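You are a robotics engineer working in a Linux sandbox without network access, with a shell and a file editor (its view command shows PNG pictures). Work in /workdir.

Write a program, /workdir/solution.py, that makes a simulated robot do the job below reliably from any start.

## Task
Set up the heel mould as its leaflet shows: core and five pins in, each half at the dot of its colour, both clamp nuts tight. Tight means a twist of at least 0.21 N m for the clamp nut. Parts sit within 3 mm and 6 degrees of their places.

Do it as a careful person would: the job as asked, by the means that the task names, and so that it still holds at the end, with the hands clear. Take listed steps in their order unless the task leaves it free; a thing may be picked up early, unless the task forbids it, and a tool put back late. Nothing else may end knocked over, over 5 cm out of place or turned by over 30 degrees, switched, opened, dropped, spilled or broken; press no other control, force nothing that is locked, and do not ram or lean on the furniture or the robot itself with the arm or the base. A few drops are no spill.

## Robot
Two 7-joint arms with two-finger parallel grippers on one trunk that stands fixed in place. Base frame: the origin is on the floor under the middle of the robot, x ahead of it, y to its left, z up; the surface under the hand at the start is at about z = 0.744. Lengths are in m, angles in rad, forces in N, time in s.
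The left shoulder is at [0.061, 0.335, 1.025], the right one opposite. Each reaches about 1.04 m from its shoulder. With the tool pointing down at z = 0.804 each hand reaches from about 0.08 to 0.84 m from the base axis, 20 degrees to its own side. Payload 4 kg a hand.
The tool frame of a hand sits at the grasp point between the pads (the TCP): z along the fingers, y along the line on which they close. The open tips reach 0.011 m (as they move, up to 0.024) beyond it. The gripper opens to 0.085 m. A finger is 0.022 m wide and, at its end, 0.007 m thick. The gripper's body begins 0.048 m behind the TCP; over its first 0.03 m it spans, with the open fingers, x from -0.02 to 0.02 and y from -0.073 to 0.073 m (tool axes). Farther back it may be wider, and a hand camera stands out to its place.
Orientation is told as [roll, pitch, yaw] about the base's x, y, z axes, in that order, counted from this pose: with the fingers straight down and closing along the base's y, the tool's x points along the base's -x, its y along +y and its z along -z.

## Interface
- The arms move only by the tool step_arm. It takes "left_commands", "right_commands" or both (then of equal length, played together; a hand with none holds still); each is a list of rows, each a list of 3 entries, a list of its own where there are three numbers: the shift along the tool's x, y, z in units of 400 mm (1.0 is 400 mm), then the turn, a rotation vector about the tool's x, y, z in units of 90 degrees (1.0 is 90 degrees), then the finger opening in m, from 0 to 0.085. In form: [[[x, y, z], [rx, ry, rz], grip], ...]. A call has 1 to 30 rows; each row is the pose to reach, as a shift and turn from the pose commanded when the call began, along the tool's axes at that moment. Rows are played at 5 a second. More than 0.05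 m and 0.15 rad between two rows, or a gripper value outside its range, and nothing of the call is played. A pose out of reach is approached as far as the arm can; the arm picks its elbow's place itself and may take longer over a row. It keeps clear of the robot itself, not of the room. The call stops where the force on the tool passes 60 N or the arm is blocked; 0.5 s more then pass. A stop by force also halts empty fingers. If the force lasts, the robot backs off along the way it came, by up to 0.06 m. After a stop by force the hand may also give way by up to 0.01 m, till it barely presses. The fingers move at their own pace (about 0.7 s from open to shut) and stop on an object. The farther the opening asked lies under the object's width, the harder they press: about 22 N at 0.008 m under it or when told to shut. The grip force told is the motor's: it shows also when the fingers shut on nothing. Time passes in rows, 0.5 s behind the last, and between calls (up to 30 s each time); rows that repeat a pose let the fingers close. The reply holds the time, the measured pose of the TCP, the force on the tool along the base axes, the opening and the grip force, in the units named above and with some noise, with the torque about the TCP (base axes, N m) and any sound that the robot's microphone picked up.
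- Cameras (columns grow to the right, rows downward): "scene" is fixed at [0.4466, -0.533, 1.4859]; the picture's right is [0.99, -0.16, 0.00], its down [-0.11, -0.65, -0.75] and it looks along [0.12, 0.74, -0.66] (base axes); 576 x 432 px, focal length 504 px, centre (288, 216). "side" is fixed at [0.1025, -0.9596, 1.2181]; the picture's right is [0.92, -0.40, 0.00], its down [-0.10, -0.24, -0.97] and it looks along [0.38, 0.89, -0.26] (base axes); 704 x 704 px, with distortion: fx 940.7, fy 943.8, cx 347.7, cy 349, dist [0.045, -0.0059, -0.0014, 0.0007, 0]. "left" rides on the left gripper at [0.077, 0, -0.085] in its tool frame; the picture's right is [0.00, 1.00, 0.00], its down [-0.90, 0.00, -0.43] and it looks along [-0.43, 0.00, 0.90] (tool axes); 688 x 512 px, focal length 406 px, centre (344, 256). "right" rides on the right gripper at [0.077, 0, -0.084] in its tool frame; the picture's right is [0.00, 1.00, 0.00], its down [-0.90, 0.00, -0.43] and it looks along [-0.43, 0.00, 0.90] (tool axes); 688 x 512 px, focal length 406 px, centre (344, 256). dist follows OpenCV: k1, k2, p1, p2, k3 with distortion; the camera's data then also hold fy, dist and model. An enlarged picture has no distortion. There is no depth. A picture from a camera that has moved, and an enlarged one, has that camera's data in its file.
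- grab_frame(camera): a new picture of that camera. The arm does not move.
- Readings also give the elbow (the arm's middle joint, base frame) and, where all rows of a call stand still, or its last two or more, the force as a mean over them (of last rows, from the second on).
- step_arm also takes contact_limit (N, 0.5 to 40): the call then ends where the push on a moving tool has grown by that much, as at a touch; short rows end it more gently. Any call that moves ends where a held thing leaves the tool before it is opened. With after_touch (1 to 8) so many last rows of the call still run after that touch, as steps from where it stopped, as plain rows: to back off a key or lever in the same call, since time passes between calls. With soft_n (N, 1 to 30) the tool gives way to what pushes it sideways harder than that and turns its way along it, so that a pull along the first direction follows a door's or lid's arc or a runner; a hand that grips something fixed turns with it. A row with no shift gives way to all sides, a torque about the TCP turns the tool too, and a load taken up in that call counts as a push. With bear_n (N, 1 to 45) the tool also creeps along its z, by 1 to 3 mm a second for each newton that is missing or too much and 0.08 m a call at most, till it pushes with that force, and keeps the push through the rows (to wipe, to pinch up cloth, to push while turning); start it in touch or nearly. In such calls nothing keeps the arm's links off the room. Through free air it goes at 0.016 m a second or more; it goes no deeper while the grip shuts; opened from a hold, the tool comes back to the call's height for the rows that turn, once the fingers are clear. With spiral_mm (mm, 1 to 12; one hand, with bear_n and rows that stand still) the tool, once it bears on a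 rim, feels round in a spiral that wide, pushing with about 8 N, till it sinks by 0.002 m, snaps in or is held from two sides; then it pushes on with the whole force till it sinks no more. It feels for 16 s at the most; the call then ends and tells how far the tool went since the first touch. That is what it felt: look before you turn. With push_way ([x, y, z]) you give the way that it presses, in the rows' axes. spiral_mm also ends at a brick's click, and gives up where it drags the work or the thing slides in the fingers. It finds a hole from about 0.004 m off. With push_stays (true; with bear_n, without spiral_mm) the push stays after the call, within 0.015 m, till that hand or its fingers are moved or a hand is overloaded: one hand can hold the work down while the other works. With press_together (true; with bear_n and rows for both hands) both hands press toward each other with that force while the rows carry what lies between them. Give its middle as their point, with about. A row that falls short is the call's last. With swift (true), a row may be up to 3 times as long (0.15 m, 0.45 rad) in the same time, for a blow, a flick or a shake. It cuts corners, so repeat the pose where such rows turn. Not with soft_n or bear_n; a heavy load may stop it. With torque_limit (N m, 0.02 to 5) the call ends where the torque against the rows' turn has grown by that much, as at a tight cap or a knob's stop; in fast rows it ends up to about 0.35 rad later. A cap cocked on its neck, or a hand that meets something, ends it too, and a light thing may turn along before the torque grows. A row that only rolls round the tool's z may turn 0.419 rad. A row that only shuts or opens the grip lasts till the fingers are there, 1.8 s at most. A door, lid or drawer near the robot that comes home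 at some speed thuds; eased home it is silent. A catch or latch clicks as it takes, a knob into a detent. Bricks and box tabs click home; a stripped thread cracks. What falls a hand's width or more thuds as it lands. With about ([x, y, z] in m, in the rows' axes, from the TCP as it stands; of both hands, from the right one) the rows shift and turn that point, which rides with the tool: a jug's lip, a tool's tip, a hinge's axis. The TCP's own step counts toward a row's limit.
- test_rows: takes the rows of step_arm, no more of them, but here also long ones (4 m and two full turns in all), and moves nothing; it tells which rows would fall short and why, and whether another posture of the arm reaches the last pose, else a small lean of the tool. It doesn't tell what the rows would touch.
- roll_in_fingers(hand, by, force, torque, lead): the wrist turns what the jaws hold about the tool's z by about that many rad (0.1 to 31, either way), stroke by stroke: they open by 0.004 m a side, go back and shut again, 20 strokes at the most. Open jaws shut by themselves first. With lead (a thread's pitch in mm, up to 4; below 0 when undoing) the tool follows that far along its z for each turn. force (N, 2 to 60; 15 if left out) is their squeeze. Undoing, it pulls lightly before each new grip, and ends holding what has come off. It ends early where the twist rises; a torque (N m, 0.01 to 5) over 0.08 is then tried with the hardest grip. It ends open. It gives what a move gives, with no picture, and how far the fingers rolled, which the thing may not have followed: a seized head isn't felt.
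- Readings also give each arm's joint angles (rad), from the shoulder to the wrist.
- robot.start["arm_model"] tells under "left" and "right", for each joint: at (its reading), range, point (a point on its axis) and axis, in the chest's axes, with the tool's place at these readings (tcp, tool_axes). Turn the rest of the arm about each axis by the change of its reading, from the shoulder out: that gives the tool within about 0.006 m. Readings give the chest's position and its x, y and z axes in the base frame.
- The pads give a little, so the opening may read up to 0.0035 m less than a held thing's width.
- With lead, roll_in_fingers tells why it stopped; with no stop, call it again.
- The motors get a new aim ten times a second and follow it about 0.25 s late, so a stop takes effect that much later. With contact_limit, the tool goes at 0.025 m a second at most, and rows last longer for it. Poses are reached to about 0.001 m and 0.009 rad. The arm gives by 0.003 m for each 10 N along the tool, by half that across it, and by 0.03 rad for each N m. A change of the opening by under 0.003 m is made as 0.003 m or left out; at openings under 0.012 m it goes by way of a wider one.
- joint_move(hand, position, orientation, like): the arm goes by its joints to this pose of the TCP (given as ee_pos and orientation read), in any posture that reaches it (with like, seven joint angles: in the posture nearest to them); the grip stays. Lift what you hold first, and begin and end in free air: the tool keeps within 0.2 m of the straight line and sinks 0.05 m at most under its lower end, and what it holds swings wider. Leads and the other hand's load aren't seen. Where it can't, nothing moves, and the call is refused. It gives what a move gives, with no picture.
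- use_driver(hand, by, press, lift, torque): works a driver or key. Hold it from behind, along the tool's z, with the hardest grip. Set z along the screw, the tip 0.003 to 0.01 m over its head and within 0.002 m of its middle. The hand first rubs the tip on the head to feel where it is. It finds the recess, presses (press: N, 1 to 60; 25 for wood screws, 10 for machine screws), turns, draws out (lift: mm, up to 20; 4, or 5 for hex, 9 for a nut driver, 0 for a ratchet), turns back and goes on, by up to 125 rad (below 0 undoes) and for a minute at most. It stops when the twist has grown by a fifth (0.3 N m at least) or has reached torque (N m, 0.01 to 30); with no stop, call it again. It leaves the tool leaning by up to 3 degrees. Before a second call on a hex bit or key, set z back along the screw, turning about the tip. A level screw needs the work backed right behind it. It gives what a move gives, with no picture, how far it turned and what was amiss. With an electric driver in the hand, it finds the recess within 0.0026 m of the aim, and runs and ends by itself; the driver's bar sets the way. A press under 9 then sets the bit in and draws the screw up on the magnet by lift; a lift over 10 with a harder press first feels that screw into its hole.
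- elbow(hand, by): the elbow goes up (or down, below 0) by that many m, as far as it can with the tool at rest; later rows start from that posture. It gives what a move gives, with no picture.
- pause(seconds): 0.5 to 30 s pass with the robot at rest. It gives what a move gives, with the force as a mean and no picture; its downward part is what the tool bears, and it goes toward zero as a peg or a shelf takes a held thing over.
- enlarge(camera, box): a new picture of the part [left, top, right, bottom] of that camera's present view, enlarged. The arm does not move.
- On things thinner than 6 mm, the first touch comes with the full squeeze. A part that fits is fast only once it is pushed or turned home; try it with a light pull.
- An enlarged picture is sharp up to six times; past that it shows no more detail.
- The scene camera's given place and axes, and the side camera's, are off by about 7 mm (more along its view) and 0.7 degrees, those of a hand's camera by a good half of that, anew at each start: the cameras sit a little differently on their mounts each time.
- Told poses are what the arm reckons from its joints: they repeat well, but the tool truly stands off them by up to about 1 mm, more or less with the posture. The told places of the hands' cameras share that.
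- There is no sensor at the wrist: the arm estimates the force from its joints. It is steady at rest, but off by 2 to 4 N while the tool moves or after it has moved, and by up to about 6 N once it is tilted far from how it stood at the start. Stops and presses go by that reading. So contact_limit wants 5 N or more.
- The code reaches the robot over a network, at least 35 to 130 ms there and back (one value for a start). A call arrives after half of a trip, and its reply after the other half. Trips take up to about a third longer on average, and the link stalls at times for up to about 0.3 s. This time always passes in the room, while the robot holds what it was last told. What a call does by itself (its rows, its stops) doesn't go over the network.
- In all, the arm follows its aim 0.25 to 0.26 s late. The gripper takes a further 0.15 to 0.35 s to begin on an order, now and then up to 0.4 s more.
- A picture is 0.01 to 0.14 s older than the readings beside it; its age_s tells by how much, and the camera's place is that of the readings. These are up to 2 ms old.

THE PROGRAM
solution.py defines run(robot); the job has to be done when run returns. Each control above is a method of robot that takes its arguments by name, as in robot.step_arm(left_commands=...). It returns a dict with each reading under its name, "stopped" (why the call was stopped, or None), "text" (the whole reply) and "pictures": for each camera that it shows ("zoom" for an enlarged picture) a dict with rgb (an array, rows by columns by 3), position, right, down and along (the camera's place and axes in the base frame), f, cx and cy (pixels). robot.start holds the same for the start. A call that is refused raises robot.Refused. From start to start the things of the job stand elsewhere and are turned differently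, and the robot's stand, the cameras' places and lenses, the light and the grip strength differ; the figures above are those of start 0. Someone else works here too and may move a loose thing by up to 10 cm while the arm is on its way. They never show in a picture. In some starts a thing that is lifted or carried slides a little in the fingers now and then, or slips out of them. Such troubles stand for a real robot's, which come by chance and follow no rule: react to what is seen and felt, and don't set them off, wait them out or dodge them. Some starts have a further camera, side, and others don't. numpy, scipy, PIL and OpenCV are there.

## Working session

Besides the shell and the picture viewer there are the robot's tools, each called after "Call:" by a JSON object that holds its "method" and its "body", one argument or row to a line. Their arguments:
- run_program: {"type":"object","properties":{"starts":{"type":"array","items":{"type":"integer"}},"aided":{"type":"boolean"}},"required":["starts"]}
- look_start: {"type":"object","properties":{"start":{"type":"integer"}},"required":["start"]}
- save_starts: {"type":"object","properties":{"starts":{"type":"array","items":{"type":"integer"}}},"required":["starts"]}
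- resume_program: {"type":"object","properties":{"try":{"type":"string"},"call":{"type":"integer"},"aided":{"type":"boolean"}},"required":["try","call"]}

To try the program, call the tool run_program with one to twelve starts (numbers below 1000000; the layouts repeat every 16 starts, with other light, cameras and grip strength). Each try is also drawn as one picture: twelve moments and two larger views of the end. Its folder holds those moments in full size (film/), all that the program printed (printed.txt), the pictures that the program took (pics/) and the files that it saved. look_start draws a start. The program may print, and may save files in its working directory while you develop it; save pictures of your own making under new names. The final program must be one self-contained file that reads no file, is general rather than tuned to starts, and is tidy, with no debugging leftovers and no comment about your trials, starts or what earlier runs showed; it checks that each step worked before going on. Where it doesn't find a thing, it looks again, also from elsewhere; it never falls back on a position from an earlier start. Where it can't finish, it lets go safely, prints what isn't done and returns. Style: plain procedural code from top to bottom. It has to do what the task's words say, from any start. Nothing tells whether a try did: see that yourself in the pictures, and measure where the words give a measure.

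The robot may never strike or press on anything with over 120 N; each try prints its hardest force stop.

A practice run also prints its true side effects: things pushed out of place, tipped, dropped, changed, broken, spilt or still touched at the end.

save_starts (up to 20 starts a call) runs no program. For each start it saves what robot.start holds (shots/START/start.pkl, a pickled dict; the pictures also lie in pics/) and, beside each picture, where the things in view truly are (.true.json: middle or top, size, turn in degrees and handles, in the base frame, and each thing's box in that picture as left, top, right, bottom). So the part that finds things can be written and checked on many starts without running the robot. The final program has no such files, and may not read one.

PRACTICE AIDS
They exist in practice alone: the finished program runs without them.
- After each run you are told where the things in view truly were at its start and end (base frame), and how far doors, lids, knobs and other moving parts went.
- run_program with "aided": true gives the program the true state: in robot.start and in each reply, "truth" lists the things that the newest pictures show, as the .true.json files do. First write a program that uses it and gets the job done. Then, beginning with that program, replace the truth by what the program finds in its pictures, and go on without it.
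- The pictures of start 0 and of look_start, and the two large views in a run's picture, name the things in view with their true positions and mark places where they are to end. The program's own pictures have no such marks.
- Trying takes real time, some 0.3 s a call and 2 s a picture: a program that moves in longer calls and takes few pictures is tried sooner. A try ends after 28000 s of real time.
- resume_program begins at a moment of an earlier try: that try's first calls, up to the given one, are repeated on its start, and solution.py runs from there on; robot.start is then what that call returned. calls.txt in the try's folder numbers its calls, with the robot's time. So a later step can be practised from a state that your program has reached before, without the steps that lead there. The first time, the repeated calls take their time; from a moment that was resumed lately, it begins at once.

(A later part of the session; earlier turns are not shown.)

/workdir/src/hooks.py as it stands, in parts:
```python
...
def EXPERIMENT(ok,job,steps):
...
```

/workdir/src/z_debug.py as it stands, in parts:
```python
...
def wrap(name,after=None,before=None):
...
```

```bash
cd /workdir && cat src/f_handle.py; cat src/z_debug.py src/hooks.py build.py
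```

```text
# ---------------------------------------------------------------- handling the parts

THREAD_PITCH = 1.25 * MM
NUT_GAP = 0.6 * MM
TIGHT, TWIST = 0.21, 0.35


def reach_down(job, arm, tool):
    """Lower the open fingers around a thing. Tells whether nothing was in their way."""
    follow(job, arm, [raised(tool, HOVER - 0.015), tool], 0.004, contact_limit=TOUCH)
    return arm.tool[2, 3] < tool[2, 3] + 2.5 * MM


def lift_off(job, arm):
    follow(job, arm, [raised(arm.aim, 0.02), within_reach(arm, raised(arm.aim, HOVER))], 0.012)


def pick(job, thing, move):
    arm, hold, thing.pose = move.arm, move.hold, move.start
    make_way(job, arm, thing.pose[:3, 3])
    set_fingers(job, arm, opening_for(hold))
    travel(job, arm, raised(thing.pose @ hold.tool, HOVER))
    if not confirm(job, arm, thing):
        raise Trouble(f"the {thing.name} isn't where it was")
    if reach_down(job, arm, thing.pose @ hold.tool):
        set_fingers(job, arm, 0.0)
    if not -min(4 * MM, hold.width / 2) < arm.width - hold.width < 3 * MM:
        set_fingers(job, arm, opening_for(hold))
        lift_off(job, arm)
        lose(thing, "wasn't caught by the fingers")
    arm.load, arm.hold, arm.gripped = thing, inverse(thing.pose) @ arm.tool, arm.width
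    forget(thing)
    follow(job, arm, [raised(arm.aim, 0.03)], 0.008)


def let_go(job, arm):
    unload(arm)
    set_fingers(job, arm, arm.gripped + CLEARANCE)
    lift_off(job, arm)


def measure_load(job, arm):
    """See how the part really sits in the fingers; it may have slid or swung between them."""
    thing, pose = arm.load, held_pose(arm)
    views, hands = views_of_mould(job, apply(pose, thing.shape.middle), thing.shape.radius)
    pads = arm.tool @ pose_of((0, 0, tip_reach(arm.width) - 5 * MM))
    guesses = [pads @ pose_of((4 * MM * x, 0, 4 * MM * z), (0, 8 * DEG * turn, 0)) @ inverse(pads) @ pose
               for x, z, turn in nearest_first(1, 1, 2)]
    score, pose = best_fit(views, thing.shape, guesses, bodies(job) + hands,
                           [2 * MM, MM, 2 * MM, 0.01, 0.05, 0.02], 2.5 * MM, pads)
    if score > LIKELY:
        arm.hold = inverse(pose) @ arm.tool


def steer(job, arm, target):
    """Bring the load to a pose as closely as the arm's small steps allow."""
    for _ in range(4):
        follow(job, arm, [target @ arm.hold], 0.003, contact_limit=TOUCH)
        if length((held_pose(arm) - target)[:2, 3]) < 0.6 * MM:
            return


def lower(job, arm, path):
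    """Lead the load through the poses till it bears on something. Gives how far it stays above the last."""
    follow(job, arm, [pose @ arm.hold for pose in path], 0.0015, contact_limit=TOUCH)
    return held_pose(arm)[2, 3] - path[-1][2, 3]


def put_in(job, arm, path):
    """Carry the load to the start of a path, lead it to the end and let go."""
    make_way(job, arm)
    travel(job, arm, raised(path[0], 0.012) @ arm.hold)
    for _ in range(4):
        measure_load(job, arm)
        steer(job, arm, path[0])
        if lower(job, arm, path[1:]) < 2 * MM:
            let_go(job, arm)
            return
        follow(job, arm, [raised(arm.aim, (path[0] - held_pose(arm))[2, 3] + 0.006)], 0.005)
    raise Trouble(f"the {arm.load.name} won't go in")


def set_down(job, arm, rest):
    """Put the load on the bench, or a pin in the rack. It is looked for anew before it is gripped again."""
    thing = arm.load
    if thing.name == "pin":
        put_in(job, arm, [raised(rest, 0.014), rest])
    else:
        make_way(job, arm, rest[:3, 3])
        travel(job, arm, raised(rest, 0.02) @ arm.hold)
        lower(job, arm, [raised(rest, -MM)])
        let_go(job, arm)
    forget(thing)


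def put_aside(job, arm):
    points, hold = obstacles(job, arm.load), Record(tool=arm.hold, width=arm.gripped)
    places = [stances(job, arm.load, rest, [(arm, hold)], HOVER, points)[0] for rest in rests(job, arm.load, points)]
    cost, rest = min(places, key=lambda place: place[0], default=(np.inf, None))
    if cost == np.inf:
        raise Trouble(f"there is no room to put the {arm.load.name} down")
    set_down(job, arm, rest)


def press(job, arm, point):
    """Push a part home with the shut fingertips, till its top is at the point."""
    set_fingers(job, arm, 0.0)
    tips = apply(arm.aim, np.array([-np.clip(0.05 * arm.aim[2, 0], -7 * MM, 7 * MM), 2 * MM, tip_reach(0)]))
    tool = shifted(arm.aim, point - tips)
    follow(job, arm, [raised(tool, 0.04), raised(tool, 0.015)], 0.005, contact_limit=TOUCH)
    follow(job, arm, [raised(tool, -0.005)], 0.002, contact_limit=TOUCH)
    lift_off(job, arm)


def is_over(thing, goal, height):
    """Whether a part sits square over its place, and no higher above it than this."""
    shift = middle_of(thing) - apply(goal, thing.shape.middle)
    tilt = np.arccos(np.clip(thing.pose[:3, 2] @ goal[:3, 2], -1, 1))
    turn = length(turn_between(goal, thing.pose)) if thing.shape.turns == 1 else tilt
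    return length(shift[:2]) < 2.4 * MM and -3 * MM < shift[2] < height and turn < 4.5 * DEG


def bring(job, step, goal):
    """Make one move with a part: to its place, or to a spot from where it can be taken there."""
    thing = step.thing
    move = plan(job, thing, step)
    pick(job, thing, move)
    if not move.final:
        set_down(job, move.arm, move.end)
        return
    twist = inverse(step.host.pose @ step.path[-1]) @ move.end
    put_in(job, move.arm, [step.host.pose @ pose @ twist for pose in step.path])
    if thing.name == "pin" or not (inspect(job, thing, goal) and is_over(thing, goal, step.height)):
        press(job, move.arm, apply(goal @ twist, np.r_[move.hold.spot, thing.shape.corners[:, 2].max()]))
        if not inspect(job, thing, goal):
            lose(thing, "isn't at its place")


def turn_nut(job, nut, goal, angle):
    """Come down on a nut that is on its stud, turn it by an angle or till it is tight, and look at it.

    Gives the twist that it has borne, if that stopped the turning.
    """
    holds = [hold for hold in nut.shape.holds if is_upright(hold)]
    upright = raised(goal, nut.pose[2, 3] - goal[2, 3]) @ yawed(turn_between(goal, nut.pose)[2])
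    ways = [(arm, twin @ hold.tool) for arm in job.arms for twin in twins(nut.shape, upright) for hold in holds]
    arm, tool = min(ways, key=lambda way: effort(job, *way, HOVER) + length((way[0].tool - way[1])[:3, 3]))
    make_way(job, arm)
    set_fingers(job, arm, opening_for(holds[0]))
    travel(job, arm, raised(tool, HOVER))
    if not reach_down(job, arm, tool):
        raise Trouble("something is in the fingers' way at a clamp nut")
    stopped = ""
    while angle > 1.5 and not stopped:
        reply = take_readings(arm, job.robot.roll_in_fingers(hand=arm.hand, by=float(min(angle, 31)), torque=TWIST,
                                                             lead=THREAD_PITCH / MM))
        angle, stopped = angle - max(reply["fingers rolled"], 1.0), reply["stopped"] or ""
    lift_off(job, arm)
    if not inspect(job, nut, goal):
        lose(nut, "isn't on its stud")
    told = re.search(r"([0-9.]+) N m", stopped)
    return float(told[1]) if told else TWIST * ("torque asked" in stopped)


def run_down(job, nut, goal):
    """Screw a nut down to just over the top plate; tightened alone, it would lever the plate up."""
    for _ in range(5):
        gap = nut.pose[2, 3] - goal[2, 3]
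        if gap < 2 * NUT_GAP:
            return
        turn_nut(job, nut, goal, 2 * np.pi * min(gap - NUT_GAP, 0.8 * gap) / THREAD_PITCH)
    raise Trouble("a clamp nut won't run down its stud")


def tighten(job, nut, goal):
    """Twist a nut hard. Tells whether it sat on the top plate and bore the twist without turning."""
    if nut.pose is None:
        seek(job, nut, goal)
    before = nut.pose
    twist = turn_nut(job, nut, goal, 12)
    stayed = any(close_to(before, twin, MM, 8 * DEG) for twin in twins(nut.shape, nut.pose))
    return twist > 1.2 * TIGHT and stayed and is_over(nut, goal, 2.4 * MM)


# ======== practice-only wrapper
import pickle, time, traceback, sys
DBG=Record(log=[],calls=[],truth={},t=0,job=None,n=0,offline=False,views={})
TN={'core':'pocket core','pin':'core pin','red half':'red dot mould half','blue half':'blue dot mould half'}
def log(*a):
    s=f"[{DBG.n} {DBG.t:.0f}s] "+' '.join(str(x) for x in a); DBG.log.append(s)
    if DBG.offline: print(s)
def P(p):
    if p is None: return 'None'
    return '('+' '.join(f'{v:.1f}' for v in p[:3,3]*1e3)+' | '+' '.join(f'{v:.1f}' for v in Rotation.from_matrix(p[:3,:3]).as_euler('xyz',degrees=True))+')'
def ERR(t,pose=None):
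    pose=t.pose if pose is None else pose
    T=DBG.truth.get(TN.get(t.name,t.name))
    if not T or pose is None: return ''
    m=apply(pose,t.shape.middle); b=min(T,key=lambda x:length(m-x['centre']))
    return f"err {np.round((m-b['centre'])*1e3,1)} tilt {b['tilt']} yaw {b['yaw']}"
def MAP(job,name='map.png'):
    im=np.zeros((900,1400,3),np.uint8)
    def put(pts,col=None):
        for x,y,z in pts[np.argsort(pts[:,2])]:
            cv2.circle(im,(int(700-y*1000),int(1100-x*1000)),2,col or (int(min(255,60+(z-job.floor)*700)),)*2+(255,),-1)
    put(job.room,(0,70,0)); put(obstacles(job)); cv2.imwrite(name,im)
class Spy:
    def __init__(s,robot): s.r=robot; s.start=robot.start; s.Refused=robot.Refused; s.note('start',{},robot.start)
    def note(s,name,kw,r):
        DBG.t=r.get('t',DBG.t); DBG.last=r
        tr=r.get('truth')
        if tr and r.get('pictures'):
            tr=tr['things'] if isinstance(tr,dict) else tr
            for n in {t['name'] for t in tr}:
                new=[t for t in tr if t['name']==n]
                DBG.truth[n]=new+[t for t in DBG.truth.get(n,[]) if n in('core pin','clamp nut') and all(length(np.subtract(t['centre'],u['centre']))>0.015 for u in new)]
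        if not DBG.offline: DBG.calls.append((name,kw,{**r,'pictures':{c:{k:v for k,v in p.items() if k!='rgb'} for c,p in (r.get('pictures') or {}).items()}}))
        extra=[l for l in r['text'].split('\n') if not l.startswith(('t:','left_','right_','chest','left joints','right joints'))]
        if extra and name not in('start','grab_frame','enlarge'): log('  <',name,' / '.join(extra)[:400],'|',r['stopped'] and r['stopped'][:60])
    def __getattr__(s,name):
        def f(**kw):
            DBG.n+=1
            try: r=getattr(s.r,name)(**kw)
            except s.Refused as e:
                log('REFUSED',name,e); DBG.calls.append((name,kw,str(e))); raise
            s.note(name,kw,r); return r
        return f
def wrap(name,after=None,before=None):
    g=globals()
    if name not in g: return
    f=g[name]
    def w(*a,**k):
        if before: before(*a,**k)
        r=f(*a,**k)
        if after: after(r,*a,**k)
        return r
    g[name]=w
def _v(r,job,*a,**k):
    r.n=DBG.n; DBG.job=job
    DBG.views[DBG.n]=([{k:v for k,v in vars(t).items() if k!='shape'} for t in job.things],[{**vars(a),'load':a.load and [t is a.load for t in job.things].index(True)} for a in job.arms],dict(DBG.truth))
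wrap('look',_v)
exec(HOOKS)
_run=run
def run(robot):
    t0=time.process_time()
    try: _run(Spy(robot))
    except Exception: log('CRASH',' < '.join(f.name+':'+str(f.lineno) for f in traceback.extract_tb(sys.exc_info()[2])[::-1]),repr(sys.exc_info()[1])); print('CRASH',repr(sys.exc_info()[1]))
    log('cpu',round(time.process_time()-t0))
    if not DBG.offline:
        open('log.txt','w').write('\n'.join(DBG.log)+'\n'); pickle.dump(DBG.calls,open('calls.pkl','wb')); pickle.dump(DBG.views,open('states.pkl','wb'))
def _s(r,*a):
    job=DBG.job
    for t in job.things: log(t.name,round(t.score,2),P(t.pose),ERR(t))
    for t in job.things:
        if t.score<0.7 and t.name not in('pin','base plate'): log('WEAK',t.name,round(t.score,2))
    MAP(job); pickle.dump(Record(things=[(t.name,t.pose,t.score) for t in job.things],clutter=job.clutter,room=job.room,floor=job.floor,arms=job.arms),open('job.pkl','wb'))
wrap('get_bearings',_s)
wrap('calibrate',lambda r,job,arm:log('cal',arm.hand,P(r),P(arm.correction)))
wrap('plan',lambda m,job,t,s:log('PLAN',t.name,m.arm.hand,'final' if m.final else 'RELAY',round(m.cost,1),P(m.start@m.hold.tool@DOWN),P(m.end@m.hold.tool@DOWN)))
def _b(job,arm,t): DBG.was=t.pose
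def _r(r,*a): DBG.rated=r[0]
wrap('rating',_r)
def _f(r,*a): DBG.fit=r
wrap('best_fit',_f)
wrap('confirm',lambda r,job,arm,t:log(' again',t.name,round(DBG.rated,2),P(inverse(DBG.was)@t.pose) if r else '()',ERR(t,t.pose if r else DBG.was)),_b)
wrap('pick',lambda r,job,t,m:log(' picked',m.arm.gripped,m.arm.width,DBG.last[m.arm.hand+'_finger_force']))
def _h(job,arm): DBG.hold=arm.hold
def _ml(r,job,arm):
    pads=pose_of((0,0,tip_reach(arm.width)-.005)); d=inverse(pads)@inverse(arm.hold)@DBG.hold@pads
    log(' load',arm.load.name,round(DBG.fit[0],2),P(d),'' if close_to(d,np.eye(4),.0025,.06) else 'SLID',ERR(arm.load,DBG.fit[1]))
wrap('measure_load',_ml,_h)
wrap('steer',lambda r,job,arm,t:log(' steered',P(inverse(t)@held_pose(arm))))
wrap('lower',lambda r,job,arm,t,*a:log(' lowered' if r<.002 else ' STUCK',P(inverse(t[-1])@held_pose(arm)),DBG.last[arm.hand+'_force']))
wrap('press',lambda r,*a:log(' pressed'))
wrap('inspect',lambda r,job,t,g:log(' inspect',t.name,r and is_over(t,g,.0015),round(DBG.fit[0],2),P(inverse(g)@DBG.fit[1]),ERR(t,DBG.fit[1])))
def print(*a): log('PRINT',*a)
wrap('seek',lambda r,job,t,s:log(' SOUGHT',t.name,round(t.score,2),P(t.pose),ERR(t)),lambda job,t,s:log(' SEEK',t.name,t.last_seen is not None and np.round((t.last_seen-job.floor*UP)*1e3)))
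def EXPERIMENT(ok,job,steps):
    for st in steps if ok and DBG.truth else []:
        nut=st.thing
        arm,tool = min(((arm,twin @ hold.tool) for arm in job.arms for twin in twins(nut.shape, nut.pose) for hold in nut.shape.holds if is_upright(hold)), key=lambda w: effort(job, *w, HOVER))
        make_way(job,arm); set_fingers(job,arm,0.04); travel(job,arm,raised(tool,HOVER)); reach_down(job,arm,tool)
        def yaw(): job.robot.grab_frame(camera=arm.hand); return round(float(ERR(nut).split('yaw')[1]))
        def turn(a,n): return np.array([(follow(job,arm,[arm.aim@yawed(a*DEG)]),DBG.last[arm.hand+'_moment'][2])[1] for k in range(n)])
        free=turn(-4,8).mean(); y=[yaw()]; set_fingers(job,arm,0); ms=[]; g=DBG.last[arm.hand+'_finger_force']
        for k in range(4): ms.append(np.sort(turn(2,6))[-3:].mean().round(2)); y.append(yaw())
        log('  TWIST free',free.round(2),'held',np.array(ms),'Y',np.subtract(y,y[0]),g)
        set_fingers(job,arm,0.04); lift_off(job,arm)
wrap('tighten',lambda r,*a:log(' tight',r))
wrap('clamp',EXPERIMENT)
import sys,glob
s=''.join(open(f).read() for f in sorted(glob.glob('/workdir/src/[a-g]_*.py')))
if 'final' not in sys.argv:
    s+='\nHOOKS='+repr(open('/workdir/src/hooks.py').read())+open('/workdir/src/z_debug.py').read()
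open('/workdir/solution.py','w').write(s); compile(s,'solution.py','exec'); print(len(s.split('\n')),'lines')
```

```bash
cd /workdir && cp src/hooks.py tmp/hooks_with_twist.py && python3 - <<'E'
s=open('src/hooks.py').read()
a=s.index('def EXPERIMENT'); b=s.index("wrap('tighten'")
s=s[:a]+s[b:].replace("wrap('clamp',EXPERIMENT)\n","")
open('src/hooks.py','w').write(s)
E
python3 build.py; cat tmp/sum.py tmp/off.py tmp/sh.py tmp/ed.py tmp/lg.sh; ls runs | tail -20; df -h /workdir | tail -1
```

```text
1567 lines
import sys,glob,re
for run in sys.argv[1:]:
  for d in sorted(glob.glob(f'/workdir/runs/{int(run):03d}_*'),key=lambda d:int(d.split('start')[1])):
    try: L=open(d+'/log.txt').read().split('\n')
    except OSError: print(d,'no log'); continue
    print('==',d.split('/')[-1],L[-2],'tight:',''.join(l.split()[-1][0] for l in L if ' tight ' in l))
    for l in L:
        l=re.sub(r'the force on the tool changed by as much.*','TOUCH',l); l=re.sub(r'; the commanded.*| yaw .*','',l); l=re.sub(r'-?\b0\.0\b','0',l); l=re.sub(' +',' ',l)
        m=re.search(r'(again|load|inspect) [a-z ]+ (True |False )?([01]\.?\d*) \(',l)
        if re.search('PRINT (?!CRASH|The heel)|] CRASH|SEEK|SOUGHT|RELAY|REFUSED|TWIST|sound|SLID|STUCK|WEAK|out of reach',l) or ('stopped in' in l and 'TOUCH' not in l) or ('roll_in' in l and 'stopped' in l and 'torque asked' not in l) or (m and (float(m[3])<0.68 or m[2]=='False ' and 'nut' not in l)): print('  ',l[:170])
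import glob,pickle,sys,os,time
exec(''.join(open(f).read() for f in sorted(glob.glob('/workdir/src/[a-g]_*.py'))))
np.set_printoptions(precision=3,suppress=True,linewidth=200)
def P(p): return 'None' if p is None else '('+' '.join(f'{v:.1f}' for v in p[:3,3]*1e3)+' | '+' '.join(f'{v:.1f}' for v in Rotation.from_matrix(p[:3,:3]).as_euler('xyz',degrees=True))+')'
class Run:
    def __init__(s,run,start):
        s.d=f'/workdir/runs/{run:03d}_start{start}'; s.C=pickle.load(open(s.d+'/calls.pkl','rb'))
        j=s.job=pickle.load(open(s.d+'/job.pkl','rb'))
        T=[]
        for n,p,sc in j.things:
            t=thing_of(n); t.pose=p; t.score=sc; T.append(t)
        j.things=T; j.base=T[0]
        s.frames=[i for i,c in enumerate(s.C) if c[0]=='grab_frame']; s.zooms=[i for i,c in enumerate(s.C) if c[0]=='enlarge']
    def rgb(s,n): return cv2.imread(s.files()[sorted(s.frames+s.zooms).index(n)])[...,::-1]
    def view(s,n):
        name,kw,r=s.C[n]; h=kw['camera']; pic=dict(list(r['pictures'].values())[0]); pic['rgb']=s.rgb(n)
        w=[c[2][h+'_grip_width'] for c in s.C[:n] if isinstance(c[2],dict) and h+'_grip_width' in c[2]][-1]
        return view_of(pic,s.job.arms[HANDS.index(h)],w)
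    def files(s): return sorted([f for f in glob.glob(s.d+'/pics/*.png') if '/000_' not in f],key=lambda f:int(os.path.basename(f).split('_')[0]))
    def at(s,n):
        """job as it was at picture call n, with a robot that replays the pictures from n on"""
        T,A,s.truth=pickle.load(open(s.d+'/states.pkl','rb'))[n]; j=s.job
        j.things=[Record(**{**vars(thing_of(t['name'])),**t}) for t in T]; j.base=j.things[0]; j.rack=s.thing('pin rack')
        j.arms=[Record(**{**a,'load':a['load'] and j.things[a['load']]}) for a in A]
        seq=iter([k for k in sorted(s.frames+s.zooms) if k>=n])
        def nxt(**kw):
            k=next(seq); return {'pictures':{c:{**list(s.C[k][2]['pictures'].values())[0],'rgb':s.rgb(k)} for c in('zoom','left','right')}}
        j.robot=Record(grab_frame=nxt,enlarge=nxt); return j
    def thing(s,n): return [t for t in s.job.things if t.name==n][0]
COL=dict(bench=(0,60,0),brass=(0,220,255),grey=(160,160,160),wood=(40,90,150),red=(0,0,255),blue=(255,80,0))
def maskim(v):
    im=np.zeros(v.image.shape,np.uint8)
    for c,k in COL.items(): im[mask_of(v,c)]=k
    return im
def draw(v,bods=(),col=(255,0,255),im=None):
    im=v.image[...,::-1].astype(np.uint8).copy() if im is None else im
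    for sh,p in bods:
        for x,y in visible_edges(v,sh,p,[b for b in bods if b[1] is not p])[1]: cv2.circle(im,(int(x*8),int(y*8)),8,col,-1,cv2.LINE_AA,3)
    return im
def mont(ims,cols,s=1,name='/workdir/tmp/a.png'):
    ims=[cv2.resize(i,(int(688*s),int(512*s)),interpolation=cv2.INTER_AREA) for i in ims]
    while len(ims)%cols: ims.append(ims[0]*0)
    cv2.imwrite(name,np.vstack([np.hstack(ims[i:i+cols]) for i in range(0,len(ims),cols)]))
exec(open('/workdir/tmp/off.py').read())
r=Run(int(sys.argv[1]),int(sys.argv[2])); ims=[]; s=0.6; cols=2; dr=False
for a in sys.argv[3:]:
    if a[0]=='s': s=float(a[1:]); continue
    if a[0]=='c': cols=int(a[1:]); continue
    if a=='d': dr=True; continue
    ns=[int(a)] if '-' not in a else [n for n in sorted(r.frames+r.zooms) if int(a.split('-')[0])<=n<=int(a.split('-')[1])]
    for n in ns:
        j=r.at(n); v=r.view(n); im=draw(v,bodies(j) if dr else []); cv2.putText(im,str(n),(5,25),0,0.9,(0,255,255),2); ims.append(im)
mont(ims,cols,s)
def sub(p,*pairs):
    p='/workdir/src/'+p if '/' not in p else p
    s=open(p).read()
    for a,b in pairs:
        if isinstance(a,tuple):
            i=s.index(a[0]); j=s.index(a[1],i+1) if a[1] else len(s); s=s[:i]+b+s[j:]
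        else:
            assert a in s,(p,a); s=s.replace(a,b)
    open(p,'w').write(s)
#!/bin/bash
# lg.sh run start [pattern-from]
sed -n "/${3:-PLAN}/,\$p" /workdir/runs/$(printf %03d $1)_start$2/log.txt | sed -e 's/the force on the tool changed by as much as was asked.*/TOUCH/' -e 's/ yaw .*//' -e 's/-0\.0\b/0/g' -e 's/\b0\.0\b/0/g' -e 's/  */ /g' | cut -c1-${4:-330}
008_start7
008_start9
009_start9
010_start4
011_start4
012_start4
013_start4
014_start4
015_start1
015_start3
015_start5
015_start6
015_start8
015_start9
016_start0
016_start11
016_start14
016_start2
016_start6
016_start7
/dev/vda        252G  3.3G   78G   5% /
```

Call:
{"method": "run_program", "body": {
  "starts": [8,10,12,13,15,16],
  "aided": true
}}

```text
start 8: the program ran to its end; ended at 1207 s after 455 calls; force stops 0; side effects: none; picture: runs/017_start8/film.png
truly, at the start (base frame, m): pocket core middle [0.468, 0.084, 0.75], turned -164.0 degrees; core pin middle [0.721, 0.035, 0.757], turned -84.0 degrees; core pin middle [0.725, 0.003, 0.757], turned -84.0 degrees; core pin middle [0.728, -0.029, 0.757], turned -84.0 degrees; core pin middle [0.731, -0.061, 0.757], turned -84.0 degrees; core pin middle [0.734, -0.092, 0.757], turned -84.0 degrees; chase frame middle [0.659, -0.262, 0.744], turned -89.0 degrees; red dot mould half middle [0.599, 0.151, 0.75], turned -125.0 degrees; blue dot mould half middle [0.726, 0.153, 0.75], turned -56.0 degrees; top plate middle [0.743, 0.29, 0.744], turned -171.0 degrees; sprue bush middle [0.789, -0.229, 0.75], turned 137.0 degrees; clamp nut middle [0.522, -0.267, 0.746], turned 40.0 degrees; clamp nut middle [0.588, -0.4, 0.746], turned -143.0 degrees; red block heel middle [0.542, -0.469, 0.76], turned -77.0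 degrees; red block heel middle [0.627, -0.467, 0.76], turned -109.0 degrees; gold trim plate middle [0.691, -0.396, 0.741], turned -74.0 degrees
truly, at the end (base frame, m): pocket core middle [0.595, -0.044, 0.76], turned -89.0 degrees; core pin middle [0.578, -0.059, 0.762], turned 151.0 degrees; core pin middle [0.611, -0.059, 0.762], turned -88.0 degrees; core pin middle [0.595, -0.069, 0.762], turned 151.0 degrees; core pin middle [0.577, -0.028, 0.762], turned -89.0 degrees; core pin middle [0.612, -0.027, 0.762], turned 166.0 degrees; chase frame middle [0.595, -0.047, 0.766], turned -89.0 degrees; red dot mould half middle [0.574, -0.048, 0.772], turned -89.0 degrees; blue dot mould half middle [0.615, -0.047, 0.772], turned -90.0 degrees; top plate middle [0.595, -0.048, 0.792], turned -89.0 degrees; sprue bush middle [0.595, -0.048, 0.799], turned 153.0 degrees; clamp nut middle [0.596, -0.113, 0.808], turned -91.0 degrees; clamp nut middle [0.594, 0.017, 0.808], turned -88.0 degrees; red block heel middle [0.542, -0.469, 0.76], turned -77.0 degrees; red block heel middle [0.627, -0.467, 0.76], turned -109.0 degrees; gold trim plate middle [0.691, -0.396, 0.741], turned -74.0 degrees

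start 10: the program ran to its end; ended at 1030 s after 420 calls; force stops 0; side effects: none; picture: runs/017_start10/film.png
truly, at the start (base frame, m): pocket core middle [0.606, 0.065, 0.75], turned 80.0 degrees; core pin middle [0.726, 0.004, 0.757], turned -81.0 degrees; core pin middle [0.731, -0.028, 0.757], turned -81.0 degrees; core pin middle [0.736, -0.06, 0.757], turned -81.0 degrees; core pin middle [0.741, -0.091, 0.757], turned -81.0 degrees; core pin middle [0.746, -0.123, 0.757], turned -81.0 degrees; chase frame middle [0.599, -0.283, 0.743], turned -8.0 degrees; red dot mould half middle [0.532, 0.176, 0.75], turned 94.0 degrees; blue dot mould half middle [0.702, 0.168, 0.75], turned 35.0 degrees; top plate middle [0.617, 0.294, 0.744], turned 8.0 degrees; sprue bush middle [0.488, -0.36, 0.749], turned 115.0 degrees; clamp nut middle [0.432, -0.124, 0.746], turned -91.0 degrees; clamp nut middle [0.42, -0.226, 0.746], turned 101.0 degrees; red block heel middle [0.49, -0.489, 0.759], turned -84.0 degrees; bush stand middle [0.738, -0.203, 0.747], turned -96.0 degrees; gold trim plate middle [0.647, -0.435, 0.741], turned -81.0 degrees
truly, at the end (base frame, m): pocket core middle [0.596, -0.074, 0.76], turned -96.0 degrees; core pin middle [0.578, -0.087, 0.762], turned -6.0 degrees; core pin middle [0.61, -0.091, 0.762], turned -96.0 degrees; core pin middle [0.593, -0.099, 0.762], turned 174.0 degrees; core pin middle [0.58, -0.055, 0.762], turned -83.0 degrees; core pin middle [0.615, -0.059, 0.762], turned -66.0 degrees; chase frame middle [0.596, -0.077, 0.765], turned -96.0 degrees; red dot mould half middle [0.575, -0.075, 0.772], turned -96.0 degrees; blue dot mould half middle [0.616, -0.079, 0.772], turned -96.0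 degrees; top plate middle [0.596, -0.077, 0.792], turned 84.0 degrees; sprue bush middle [0.596, -0.077, 0.798], turned 139.0 degrees; clamp nut middle [0.588, -0.142, 0.808], turned -114.0 degrees; clamp nut middle [0.602, -0.013, 0.808], turned 65.0 degrees; red block heel middle [0.49, -0.489, 0.759], turned -84.0 degrees; red block heel middle [0.575, -0.497, 0.759], turned -116.0 degrees; gold trim plate middle [0.647, -0.435, 0.741], turned -81.0 degrees

start 12: the program ran to its end; ended at 1073 s after 435 calls; force stops 0; side effects: none; picture: runs/017_start12/film.png
truly, at the start (base frame, m): pocket core middle [0.44, 0.051, 0.762], turned 45.0 degrees; core pin middle [0.74, 0.131, 0.769], turned -82.0 degrees; core pin middle [0.745, 0.099, 0.769], turned -82.0 degrees; core pin middle [0.75, 0.067, 0.769], turned -82.0 degrees; core pin middle [0.754, 0.036, 0.769], turned -82.0 degrees; core pin middle [0.759, 0.004, 0.769], turned -82.0 degrees; chase frame middle [0.728, -0.24, 0.756], turned -161.0 degrees; red dot mould half middle [0.468, 0.163, 0.762], turned 17.0 degrees; blue dot mould half middle [0.651, 0.176, 0.762], turned 134.0 degrees; top plate middle [0.695, 0.346, 0.756], turned -19.0 degrees; sprue bush middle [0.478, -0.004, 0.762], turned 175.0 degrees; clamp nut middle [0.448, -0.092, 0.758], turned 44.0 degrees; clamp nut middle [0.607, -0.341, 0.758], turned -64.0 degrees
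truly, at the end (base frame, m): pocket core middle [0.622, -0.025, 0.772], turned -85.0 degrees; core pin middle [0.639, -0.039, 0.774], turned -56.0 degrees; core pin middle [0.603, -0.01, 0.774], turned -56.0 degrees; core pin middle [0.638, -0.007, 0.774], turned -85.0 degrees; chase frame middle [0.622, -0.029, 0.778], turned 95.0 degrees; red dot mould half middle [0.601, -0.031, 0.784], turned -85.0 degrees; blue dot mould half middle [0.642, -0.027, 0.784], turned -85.0 degrees; top plate middle [0.622, -0.029, 0.804], turned 95.0 degrees; sprue bush middle [0.621, -0.029, 0.81], turned 180.0 degrees; clamp nut middle [0.627, -0.094, 0.82], turned 167.0 degrees; clamp nut middle [0.617, 0.036, 0.82], turned 19.0 degrees; red block heel middle [0.596, -0.452, 0.772], turned -73.0 degrees; red block heel middle [0.681, -0.445, 0.772], turned -105.0 degrees; gold trim plate middle [0.741, -0.37, 0.753], turned -70.0 degrees; core pin rack middle [0.749, 0.066, 0.757], turned -82.0 degrees; gold trim plate middle [0.767, -0.443, 0.753], turned -95.0 degrees

start 13: the program ran to its end; ended at 1170 s after 454 calls; force stops 0; side effects: none; picture: runs/017_start13/film.png
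truly, at the start (base frame, m): pocket core middle [0.327, -0.08, 0.752], turned 149.0 degrees; core pin middle [0.709, -0.011, 0.759], turned -96.0 degrees; core pin middle [0.706, -0.043, 0.759], turned -96.0 degrees; core pin middle [0.703, -0.075, 0.759], turned -96.0 degrees; core pin middle [0.7, -0.107, 0.759], turned -96.0 degrees; core pin middle [0.696, -0.139, 0.759], turned -96.0 degrees; chase frame middle [0.615, -0.346, 0.746], turned 1.0 degrees; red dot mould half middle [0.528, 0.09, 0.752], turned -76.0 degrees; blue dot mould half middle [0.652, 0.09, 0.752], turned 120.0 degrees; top plate middle [0.637, 0.244, 0.746], turned -135.0 degrees; sprue bush middle [0.528, 0.007, 0.752], turned -98.0 degrees; clamp nut middle [0.403, -0.096, 0.748], turned 75.0 degrees; clamp nut middle [0.401, -0.304, 0.748], turned -29.0 degrees; core pin rack middle [0.703, -0.075, 0.747], turned -96.0 degrees; red block heel middle [0.495, -0.533, 0.762], turned -79.0 degrees; red block heel middle [0.58, -0.534, 0.762], turned -111.0 degrees
truly, at the end (base frame, m): pocket core middle [0.561, -0.11, 0.762], turned -90.0 degrees; core pin middle [0.544, -0.125, 0.764], turned -136.0 degrees; core pin middle [0.576, -0.125, 0.764], turned -106.0 degrees; core pin middle [0.56, -0.135, 0.764], turned -90.0 degrees; core pin middle [0.543, -0.093, 0.764], turned 29.0 degrees; core pin middle [0.578, -0.093, 0.764], turned -91.0 degrees; chase frame middle [0.56, -0.113, 0.768], turned -91.0 degrees; red dot mould half middle [0.539, -0.113, 0.774], turned -91.0 degrees; blue dot mould half middle [0.58, -0.114, 0.774], turned -91.0 degrees; top plate middle [0.56, -0.113, 0.794], turned -91.0 degrees; sprue bush middle [0.561, -0.113, 0.801], turned 167.0 degrees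; clamp nut middle [0.559, -0.178, 0.81], turned -47.0 degrees; clamp nut middle [0.561, -0.048, 0.81], turned 68.0 degrees; red block heel middle [0.495, -0.533, 0.762], turned -79.0 degrees; red block heel middle [0.58, -0.534, 0.762], turned -111.0 degrees; gold trim plate middle [0.646, -0.464, 0.743], turned -76.0 degrees

start 15: the program ran to its end; ended at 997 s after 409 calls; force stops 0; side effects: none; picture: runs/017_start15/film.png
truly, at the start (base frame, m): pocket core middle [0.48, 0.047, 0.76], turned -112.0 degrees; core pin middle [0.739, 0.17, 0.767], turned -70.0 degrees; core pin middle [0.75, 0.14, 0.767], turned -70.0 degrees; core pin middle [0.761, 0.11, 0.767], turned -70.0 degrees; core pin middle [0.772, 0.08, 0.767], turned -70.0 degrees; core pin middle [0.783, 0.05, 0.767], turned -70.0 degrees; chase frame middle [0.49, -0.273, 0.754], turned -175.0 degrees; red dot mould half middle [0.646, 0.263, 0.76], turned -109.0 degrees; blue dot mould half middle [0.74, 0.28, 0.76], turned 64.0 degrees; top plate middle [0.488, 0.272, 0.754], turned -37.0 degrees; sprue bush middle [0.494, -0.157, 0.76], turned 114.0 degrees; clamp nut middle [0.464, -0.007, 0.756], turned -87.0 degrees; clamp nut middle [0.609, -0.125, 0.756], turned 160.0 degrees; red block heel middle [0.606, -0.374, 0.77], turned -75.0 degrees
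truly, at the end (base frame, m): pocket core middle [0.641, 0.052, 0.77], turned -86.0 degrees; core pin middle [0.625, 0.037, 0.772], turned 153.0 degrees; core pin middle [0.658, 0.038, 0.772], turned -42.0 degrees; core pin middle [0.642, 0.027, 0.772], turned 49.0 degrees; core pin middle [0.622, 0.068, 0.772], turned -55.0 degrees; core pin middle [0.658, 0.07, 0.772], turned -72.0 degrees; chase frame middle [0.641, 0.049, 0.776], turned 93.0 degrees; red dot mould half middle [0.62, 0.048, 0.782], turned -87.0 degrees; blue dot mould half middle [0.661, 0.049, 0.782], turned -87.0 degrees; top plate middle [0.641, 0.049, 0.802], turned 93.0 degrees; sprue bush middle [0.641, 0.049, 0.808], turned 117.0 degrees; clamp nut middle [0.637, 0.114, 0.818], turned -136.0 degrees; clamp nut middle [0.645, -0.016, 0.818], turned 159.0 degrees; red block heel middle [0.606, -0.374, 0.77], turned -75.0 degrees; red block heel middle [0.69, -0.369, 0.77], turned -107.0 degrees; gold trim plate middle [0.752, -0.295, 0.751], turned -72.0 degrees

start 16: the program ran to its end; ended at 324 s after 232 calls; force stops 0; side effects: hm pin0 is still touched; picture: runs/017_start16/film.png
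truly, at the start (base frame, m): pocket core middle [0.493, 0.177, 0.761], turned 151.0 degrees; core pin middle [0.775, 0.202, 0.768], turned -87.0 degrees; core pin middle [0.776, 0.171, 0.768], turned -87.0 degrees; core pin middle [0.778, 0.139, 0.768], turned -87.0 degrees; core pin middle [0.78, 0.107, 0.768], turned -87.0 degrees; core pin middle [0.781, 0.075, 0.768], turned -87.0 degrees; chase frame middle [0.683, -0.115, 0.754], turned -4.0 degrees; red dot mould half middle [0.517, 0.416, 0.761], turned -39.0 degrees; blue dot mould half middle [0.615, 0.282, 0.761], turned -158.0 degrees; top plate middle [0.744, 0.474, 0.755], turned 57.0 degrees; sprue bush middle [0.725, 0.198, 0.758], turned 99.0 degrees; clamp nut middle [0.462, 0.098, 0.757], turned 144.0 degrees; clamp nut middle [0.474, 0.019, 0.757], turned 29.0 degrees
truly, at the end (base frame, m): pocket core middle [0.637, 0.104, 0.771], turned -85.0 degrees; core pin middle [0.619, 0.116, 0.786], turned 34.0 degrees; core pin middle [0.776, 0.171, 0.768], turned -87.0 degrees; core pin middle [0.778, 0.139, 0.768], turned -87.0 degrees; core pin middle [0.779, 0.107, 0.768], turned -87.0 degrees; core pin middle [0.653, 0.122, 0.773], turned 35.0 degrees; chase frame middle [0.683, -0.115, 0.754], turned -4.0 degrees; red dot mould half middle [0.517, 0.416, 0.761], turned -39.0 degrees; blue dot mould half middle [0.615, 0.282, 0.761], turned -158.0 degrees; top plate middle [0.744, 0.474, 0.755], turned 57.0 degrees; sprue bush middle [0.725, 0.198, 0.758], turned 99.0 degrees; clamp nut middle [0.462, 0.098, 0.757], turned 144.0 degrees; clamp nut middle [0.474, 0.019, 0.757], turned 29.0 degrees; core pin rack middle [0.778, 0.139, 0.756], turned -87.0 degrees; bush stand middle [0.801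, 0.003, 0.758], turned -85.0 degrees; mould leaflet middle [0.923, 0.154, 0.88], turned -86.0 degrees
```

```bash
cd /workdir && python3 tmp/sum.py 17 | head -70
```

```text
== 017_start8 [455 1207s] cpu 33 tight: FFTFTT
   [121 225s] load pin 0.87 (-0.9 2.0 -3.7 | 0.3 -0.8 0.1) SLID err [ 0.1 -0.5 4.2] tilt 0
   [156 273s] inspect pin True 0.64 (-1.1 -0.2 1.2 | 2.4 -0.2 0) err [-0.5 0.5 1.8] tilt 5
   [186 316s] again pin 0.34 () err [0.4 1.7 0.7] tilt 0
   [186 316s] PRINT Setback: the pin isn't where it was.
   [186 316s] SEEK pin [722. 37. 20.]
   [197 330s] inspect pin False 0.11 (0.6 0.4 8.0 | -0.4 -0.1 0) err [ 0.2 -1.2 8.7] tilt 0
   [201 330s] inspect pin False 0.09 (-0.2 -0.2 0.1 | -0.1 0.2 0) err [ 0.7 -1. 0.9] tilt 0
   [205 330s] inspect pin False 0.08 (-0.3 -0.2 -0.1 | 0.3 0.8 0) err [ 0.4 -1.1 0.7] tilt 0
   [209 330s] inspect pin False 0.07 (1.0 0.6 4.0 | 0.6 0.2 0) err [-0.7 -0.2 4.8] tilt 0
   [213 330s] SOUGHT pin 0.85 (721.8 35.4 742.9 | -0.4 0 95.9) err [-0.3 0.4 0.9] tilt 0
   [416 1025s] < roll_in_fingers fingers rolled: 2.059 / strokes: 3 / stopped: it turns too hard, or the strokes slip, at about 0.22 N m | it turns too hard, or the strokes 
== 017_start10 [420 1030s] cpu 34 tight: TFTT
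   [150 249s] load pin 0.78 (2.7 0 -4.4 | 0 -6.9 0) SLID err [-0.7 -0. 4.3] tilt 0
   [152 253s] STUCK (0.4 -0.2 3.4 | 0.1 0 0.2) [-2.7, 0.6, 4.9]
   [157 254s] load pin 1.0 (-3.3 2.1 -4.0 | -0.4 8.0 -0.4) SLID err [-2.8 3.6 -6.9] tilt 0
   [264 419s] load blue half 0.61 (-1.4 -0.3 1.9 | 0 0.7 1.4) err [ 0.8 -1.5 1.3] tilt 0
== 017_start12 [435 1073s] cpu 29 tight: FFTT
   [147 245s] STUCK (-0.3 -0.2 3.6 | 0 0 0.2) [-2.0, 3.6, 6.5]
   [200 306s] load pin 0.8 (-2.1 -0.4 -2.8 | 0 -1.1 0) SLID err [ 0.8 -0. 2.9] tilt 1
   [202 310s] STUCK (-0.2 -0.2 2.0 | 0.1 0 0) [-0.8, 2.5, 2.9]
   [207 311s] load pin 0.9 (-0.2 -0.1 3.1 | -0.1 1.9 0) SLID err [ 0.1 -0.3 -0.1] tilt 1
   [319 505s] PRINT Setback: the clamp nut wasn't caught by the fingers.
   [319 505s] SEEK clamp nut [449. -92. 9.]
   [323 512s] SOUGHT clamp nut 1.0 (381.4 -155.0 749.2 | 0 0 42.7) err [0.4 0. 0.2] tilt 0
== 017_start13 [454 1170s] cpu 36 tight: TFTFTT
   [23 70s] PRINT Setback: the right camera can't make out the base plate.
   [237 393s] < step_arm stopped in row 4 (right hand): the held thing left the tool
   [237 393s] PRINT Setback: the chase frame slipped out of the fingers.
   [237 393s] SEEK chase frame [ 615. -345. 37.]
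   [241 400s] SOUGHT chase frame 0.95 (615.6 -344.5 739.1 | 0 0 0.8) err [ 1.6 1.5 -0.4] tilt 0
== 017_start15 [409 997s] cpu 30 tight: FFTT
   [116 194s] again pin 0.62 (0.1 -0.6 0 | 0 0 0) err [-1.3 1.7 0.3] tilt 0
   [148 236s] load pin 0.8 (-1.4 -0.8 2.7 | -0.1 -1.4 0) SLID err [ 0.7 -1.6 -2.7] tilt 0
   [237 380s] load red half 0.72 (0.3 -2.0 1.5 | -0.2 1.0 -0.3) SLID err [ 0.8 -0.4 1.2] tilt 0
== 017_start16 [232 324s] cpu 25 tight: 
   [89 179s] load pin 0.82 (0.2 -0.7 -0.4 | -0.2 8.2 0) SLID err [-0.3 1.6 -0.2] tilt 0
   [91 183s] STUCK (-0.1 0.4 3.9 | -0.1 0.1 -0.1) [-1.4, 1.0, 8.5]
   [96 184s] load pin 0.82 (-0.4 0.1 -0.4 | 0 -7.6 0) SLID err [ 0.5 -0.5 -0. ] tilt 8
   [119 219s] load pin 0.81 (0.3 -0.5 -2.2 | 0 7.1 0) SLID err [-0.4 1.4 1.1] tilt 1
   [121 222s] STUCK (0.6 0.5 6.1 | 0.1 -0.2 0.1) [-2.6, -0.4, 9.9]
   [131 229s] STUCK (0.3 0.2 6.3 | -0.2 -0.2 0.2) [-0.2, 0.5, 10.4]
   [136 230s] load pin 0.93 (1.2 0 3.4 | -0.1 -1.4 0) SLID err [ 0.1 2.6 -2. ] tilt 6
   [138 233s] STUCK (0.3 -0.1 3.4 | 0 0.1 0.1) [-0.6, -1.8, 6.1]
   [145 237s] STUCK (0.4 0.8 4.1 | 0.2 -0.2 0.2) [1.4, -1.5, 6.5]
   [146 238s] PRINT Setback: the pin won't go in.
   [151 244s] load pin 0.91 (-5.0 0.1 0.5 | 0.1 -2.5 0) SLID err [-1.8 -0.6 -2.1] tilt 2
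   [153 249s] STUCK (0.4 0.7 7.3 | 0.1 -0.1 -0.1) [2.1, -0.7, 3.9]
   [165 260s] SEEK pin [779. 107. 20.]
   [177 282s] inspect pin False 0.15 (0.2 0.6 1.4 | -0.4 0 0) err [-1.1 -0.6 0.5] tilt 0
   [185 282s] inspect pin False 0.64 (1.7 0.5 2.3 | 0 -0.4 0) err [-1.2 0.8 1.5] tilt 0
   [189 282s] inspect pin True 0.63 (-0.2 -1.1 -0.6 | 0 0.4 0) err [ 0.9 -0.9 -1.5] tilt 0
   [193 282s] SOUGHT pin 0.95 (774.5 202.3 752.0 | 0.5 0.5 92.9) err [-0.3 -0.5 -1. ] tilt 0
   [204 303s] load pin 0.89 (0.4 -0.7 -4.0 | 0 7.7 0) SLID err [-0.6 1.7 2.9] tilt 0
   [208 310s] STUCK (-0.5 -0.3 7.5 | -0.4 -0.1 -0.3) [0.1, -0.5, 3.5]
   [216 314s] STUCK (-0.3 0.9 5.1 | 0.1 0 0.2) [-1.8, -0.5, 9.3]
   [224 319s] STUCK (0.1 1.1 6.0 | 0.1 -0.1 0.2) [-0.4, -0.4, 9.8]
   [231 323s] STUCK (-0.1 0.7 5.8 | 0 0 -0.3) [-1.0, 0.3, 10.6]
   [232 324s] PRINT Setback: the pin won't go in.
   [232 324s] PRINT Setback: there is no room to put the pin down.
   [232 324s] PRINT Setback: there is no room to put the pin down.
   [232 324s] PRINT Setback: there is no room to put the pin down.
   [232 324s] PRINT Setback: there is no room to put the pin down.
   [232 324s] PRINT Setback: there is no room to put the pin down.
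   [232 324s] PRINT Setback: there is no room to put the pin down.
   [232 324s] PRINT Setback: there is no room to put the pin down.
   [232 324s] PRINT Setback: there is no room to put the pin down.
   [232 324s] PRINT Setback: there is no room to put the pin down.
   [232 324s] PRINT Setback: there is no room to put the pin down.
   [232 324s] PRINT Setback: there is no room to put the pin down.
```

```bash
cd /workdir && tmp/lg.sh 17 16 PLAN 220 | head -50
```

```text
[59 130s] PLAN core left final 0.5 (492.4 176.1 785.0 | 0 0 151.5) (637.5 102.5 795.0 | 0 0 -85.1)
[62 138s] again core 0.91 (0.3 -1.5 0 | 0 0 -0.1) err [ 0.4 0.2 -0.5] tilt 0
[65 144s] picked 0.0257 0.0257 29.1
[70 150s] load core 0.72 (-0.3 -0.3 0.1 | 0 0.4 0.2) err [ 0.1 -1.4 0.4] tilt 10
[71 153s] steered (0.2 -0.6 -1.3 | -0.2 0.2 -0.3)
[72 157s] lowered (-0.2 -0.4 -0.1 | 0.1 0.1 0) [0.9, -0.9, 1.0]
[78 160s] inspect core True 0.86 (-0.2 -0.5 -0.2 | -0.2 0.3 0) err [ 0. -0.9 -0.8] tilt 0
[78 160s] PLAN pin left final 1.9 (779.7 74.5 798.7 | 0 12.0 168.2) (654.1 119.7 811.5 | 0 12.0 -70.1)
[81 167s] again pin 1.0 (-0.2 -0.4 0 | 0 0 0) err [ 0.6 -0.5 -0.9] tilt 0
[84 173s] picked 0.004 0.004 25.7
[89 179s] load pin 0.82 (0.2 -0.7 -0.4 | -0.2 8.2 0) SLID err [-0.3 1.6 -0.2] tilt 0
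[90 181s] steered (-0.3 0.2 0.5 | 0 -0.1 0)
[91 183s] STUCK (-0.1 0.4 3.9 | -0.1 0.1 -0.1) [-1.4, 1.0, 8.5]
[96 184s] load pin 0.82 (-0.4 0.1 -0.4 | 0 -7.6 0) SLID err [ 0.5 -0.5 -0. ] tilt 8
[97 186s] steered (-0.3 -0.2 -0.9 | -0.2 0 0)
[98 187s] lowered (-0.2 0 -0.3 | -0.2 -0.1 0) [0.9, 0.1, 2.8]
[104 198s] pressed
[108 198s] inspect pin True 0.93 (0 0.3 -0.1 | 1.0 0.4 0) err [ 0.6 -0.9 -0.8] tilt 0
[108 198s] PLAN pin left final 1.6 (777.9 106.5 798.7 | 0 12.0 168.2) (619.1 116.7 811.5 | 0 12.0 -70.1)
[111 206s] again pin 1.0 (-0.5 -0.3 0 | 0 0 0) err [ 0. -0.7 -0.9] tilt 0
[114 213s] picked 0.004 0.004 25.6
[119 219s] load pin 0.81 (0.3 -0.5 -2.2 | 0 7.1 0) SLID err [-0.4 1.4 1.1] tilt 1
[120 221s] steered (0.2 0.2 -0.2 | 0 0 0)
[121 222s] STUCK (0.6 0.5 6.1 | 0.1 -0.2 0.1) [-2.6, -0.4, 9.9]
[126 223s] load pin 0.82 (-0.8 0.9 -0.3 | -0.1 -1.5 -0.1) err [-0.8 2.1 1.8] tilt 7
[130 227s] steered (0.4 0.1 -0.1 | 0.3 0 0.2)
[131 229s] STUCK (0.3 0.2 6.3 | -0.2 -0.2 0.2) [-0.2, 0.5, 10.4]
[136 230s] load pin 0.93 (1.2 0 3.4 | -0.1 -1.4 0) SLID err [ 0.1 2.6 -2. ] tilt 6
[137 231s] steered (0.1 0.1 0.2 | 0.2 -0.3 0.1)
[138 233s] STUCK (0.3 -0.1 3.4 | 0 0.1 0.1) [-0.6, -1.8, 6.1]
[143 234s] load pin 0.79 (2.1 0.1 -0.4 | -0.1 -2.2 -0.1) err [-0.5 3.5 -0.4] tilt 4
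[144 236s] steered (0.4 0.5 0.3 | 0 -0.1 0.2)
[145 237s] STUCK (0.4 0.8 4.1 | 0.2 -0.2 0.2) [1.4, -1.5, 6.5]
[146 238s] PRINT Setback: the pin won't go in.
[151 244s] load pin 0.91 (-5.0 0.1 0.5 | 0.1 -2.5 0) SLID err [-1.8 -0.6 -2.1] tilt 2
[152 246s] steered (0 0.5 0.2 | 0.1 0 -0.1)
[153 249s] < step_arm stopped in row 10 (left hand): TOUCH
[153 249s] STUCK (0.4 0.7 7.3 | 0.1 -0.1 -0.1) [2.1, -0.7, 3.9]
[158 250s] load pin 0.84 (1.3 -0.2 -1.0 | 0.2 1.3 0.1) err [-0.3 -0.5 -0.9] tilt 1
[162 254s] steered (-0.4 -0.2 0.4 | -0.3 -0.1 0.3)
[163 257s] lowered (0.7 -0.5 -0.2 | 0.1 -0.4 -0.2) [-0.4, -1.0, 3.1]
[165 260s] SEEK pin [779. 107. 20.]
[169 274s] again pin rack 0.96 (0.2 0.3 0 | 0 0 -0.3) 
[170 274s] again bush stand 0.83 (-0.2 0.1 0 | 0 0 -0.1) err [ 0.3 -0.4 -0.7] tilt 0
[171 274s] again sprue bush 0.9 (0.2 0 0.3 | 0.2 0 -0.1) err [-0.5 -0.5 0.1] tilt 61
[177 282s] inspect pin False 0.15 (0.2 0.6 1.4 | -0.4 0 0) err [-1.1 -0.6 0.5] tilt 0
[181 282s] inspect pin True 0.95 (0.6 -0.3 -0.1 | 0.3 0.3 0) err [ 0.3 -0.1 -1. ] tilt 0
[185 282s] inspect pin False 0.64 (1.7 0.5 2.3 | 0 -0.4 0) err [-1.2 0.8 1.5] tilt 0
[189 282s] inspect pin True 0.63 (-0.2 -1.1 -0.6 | 0 0.4 0) err [ 0.9 -0.9 -1.5] tilt 0
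[193 282s] inspect pin True 0.95 (0.2 -0.4 -0.1 | 0.5 0.5 0) err [-0.3 -0.5 -1. ] tilt 0
```

```bash
cd /workdir && export OMP_NUM_THREADS=1 OPENBLAS_NUM_THREADS=1 && python3 tmp/sh.py 17 16 116-119 d s0.9 c2
```

```text
(no output)
```

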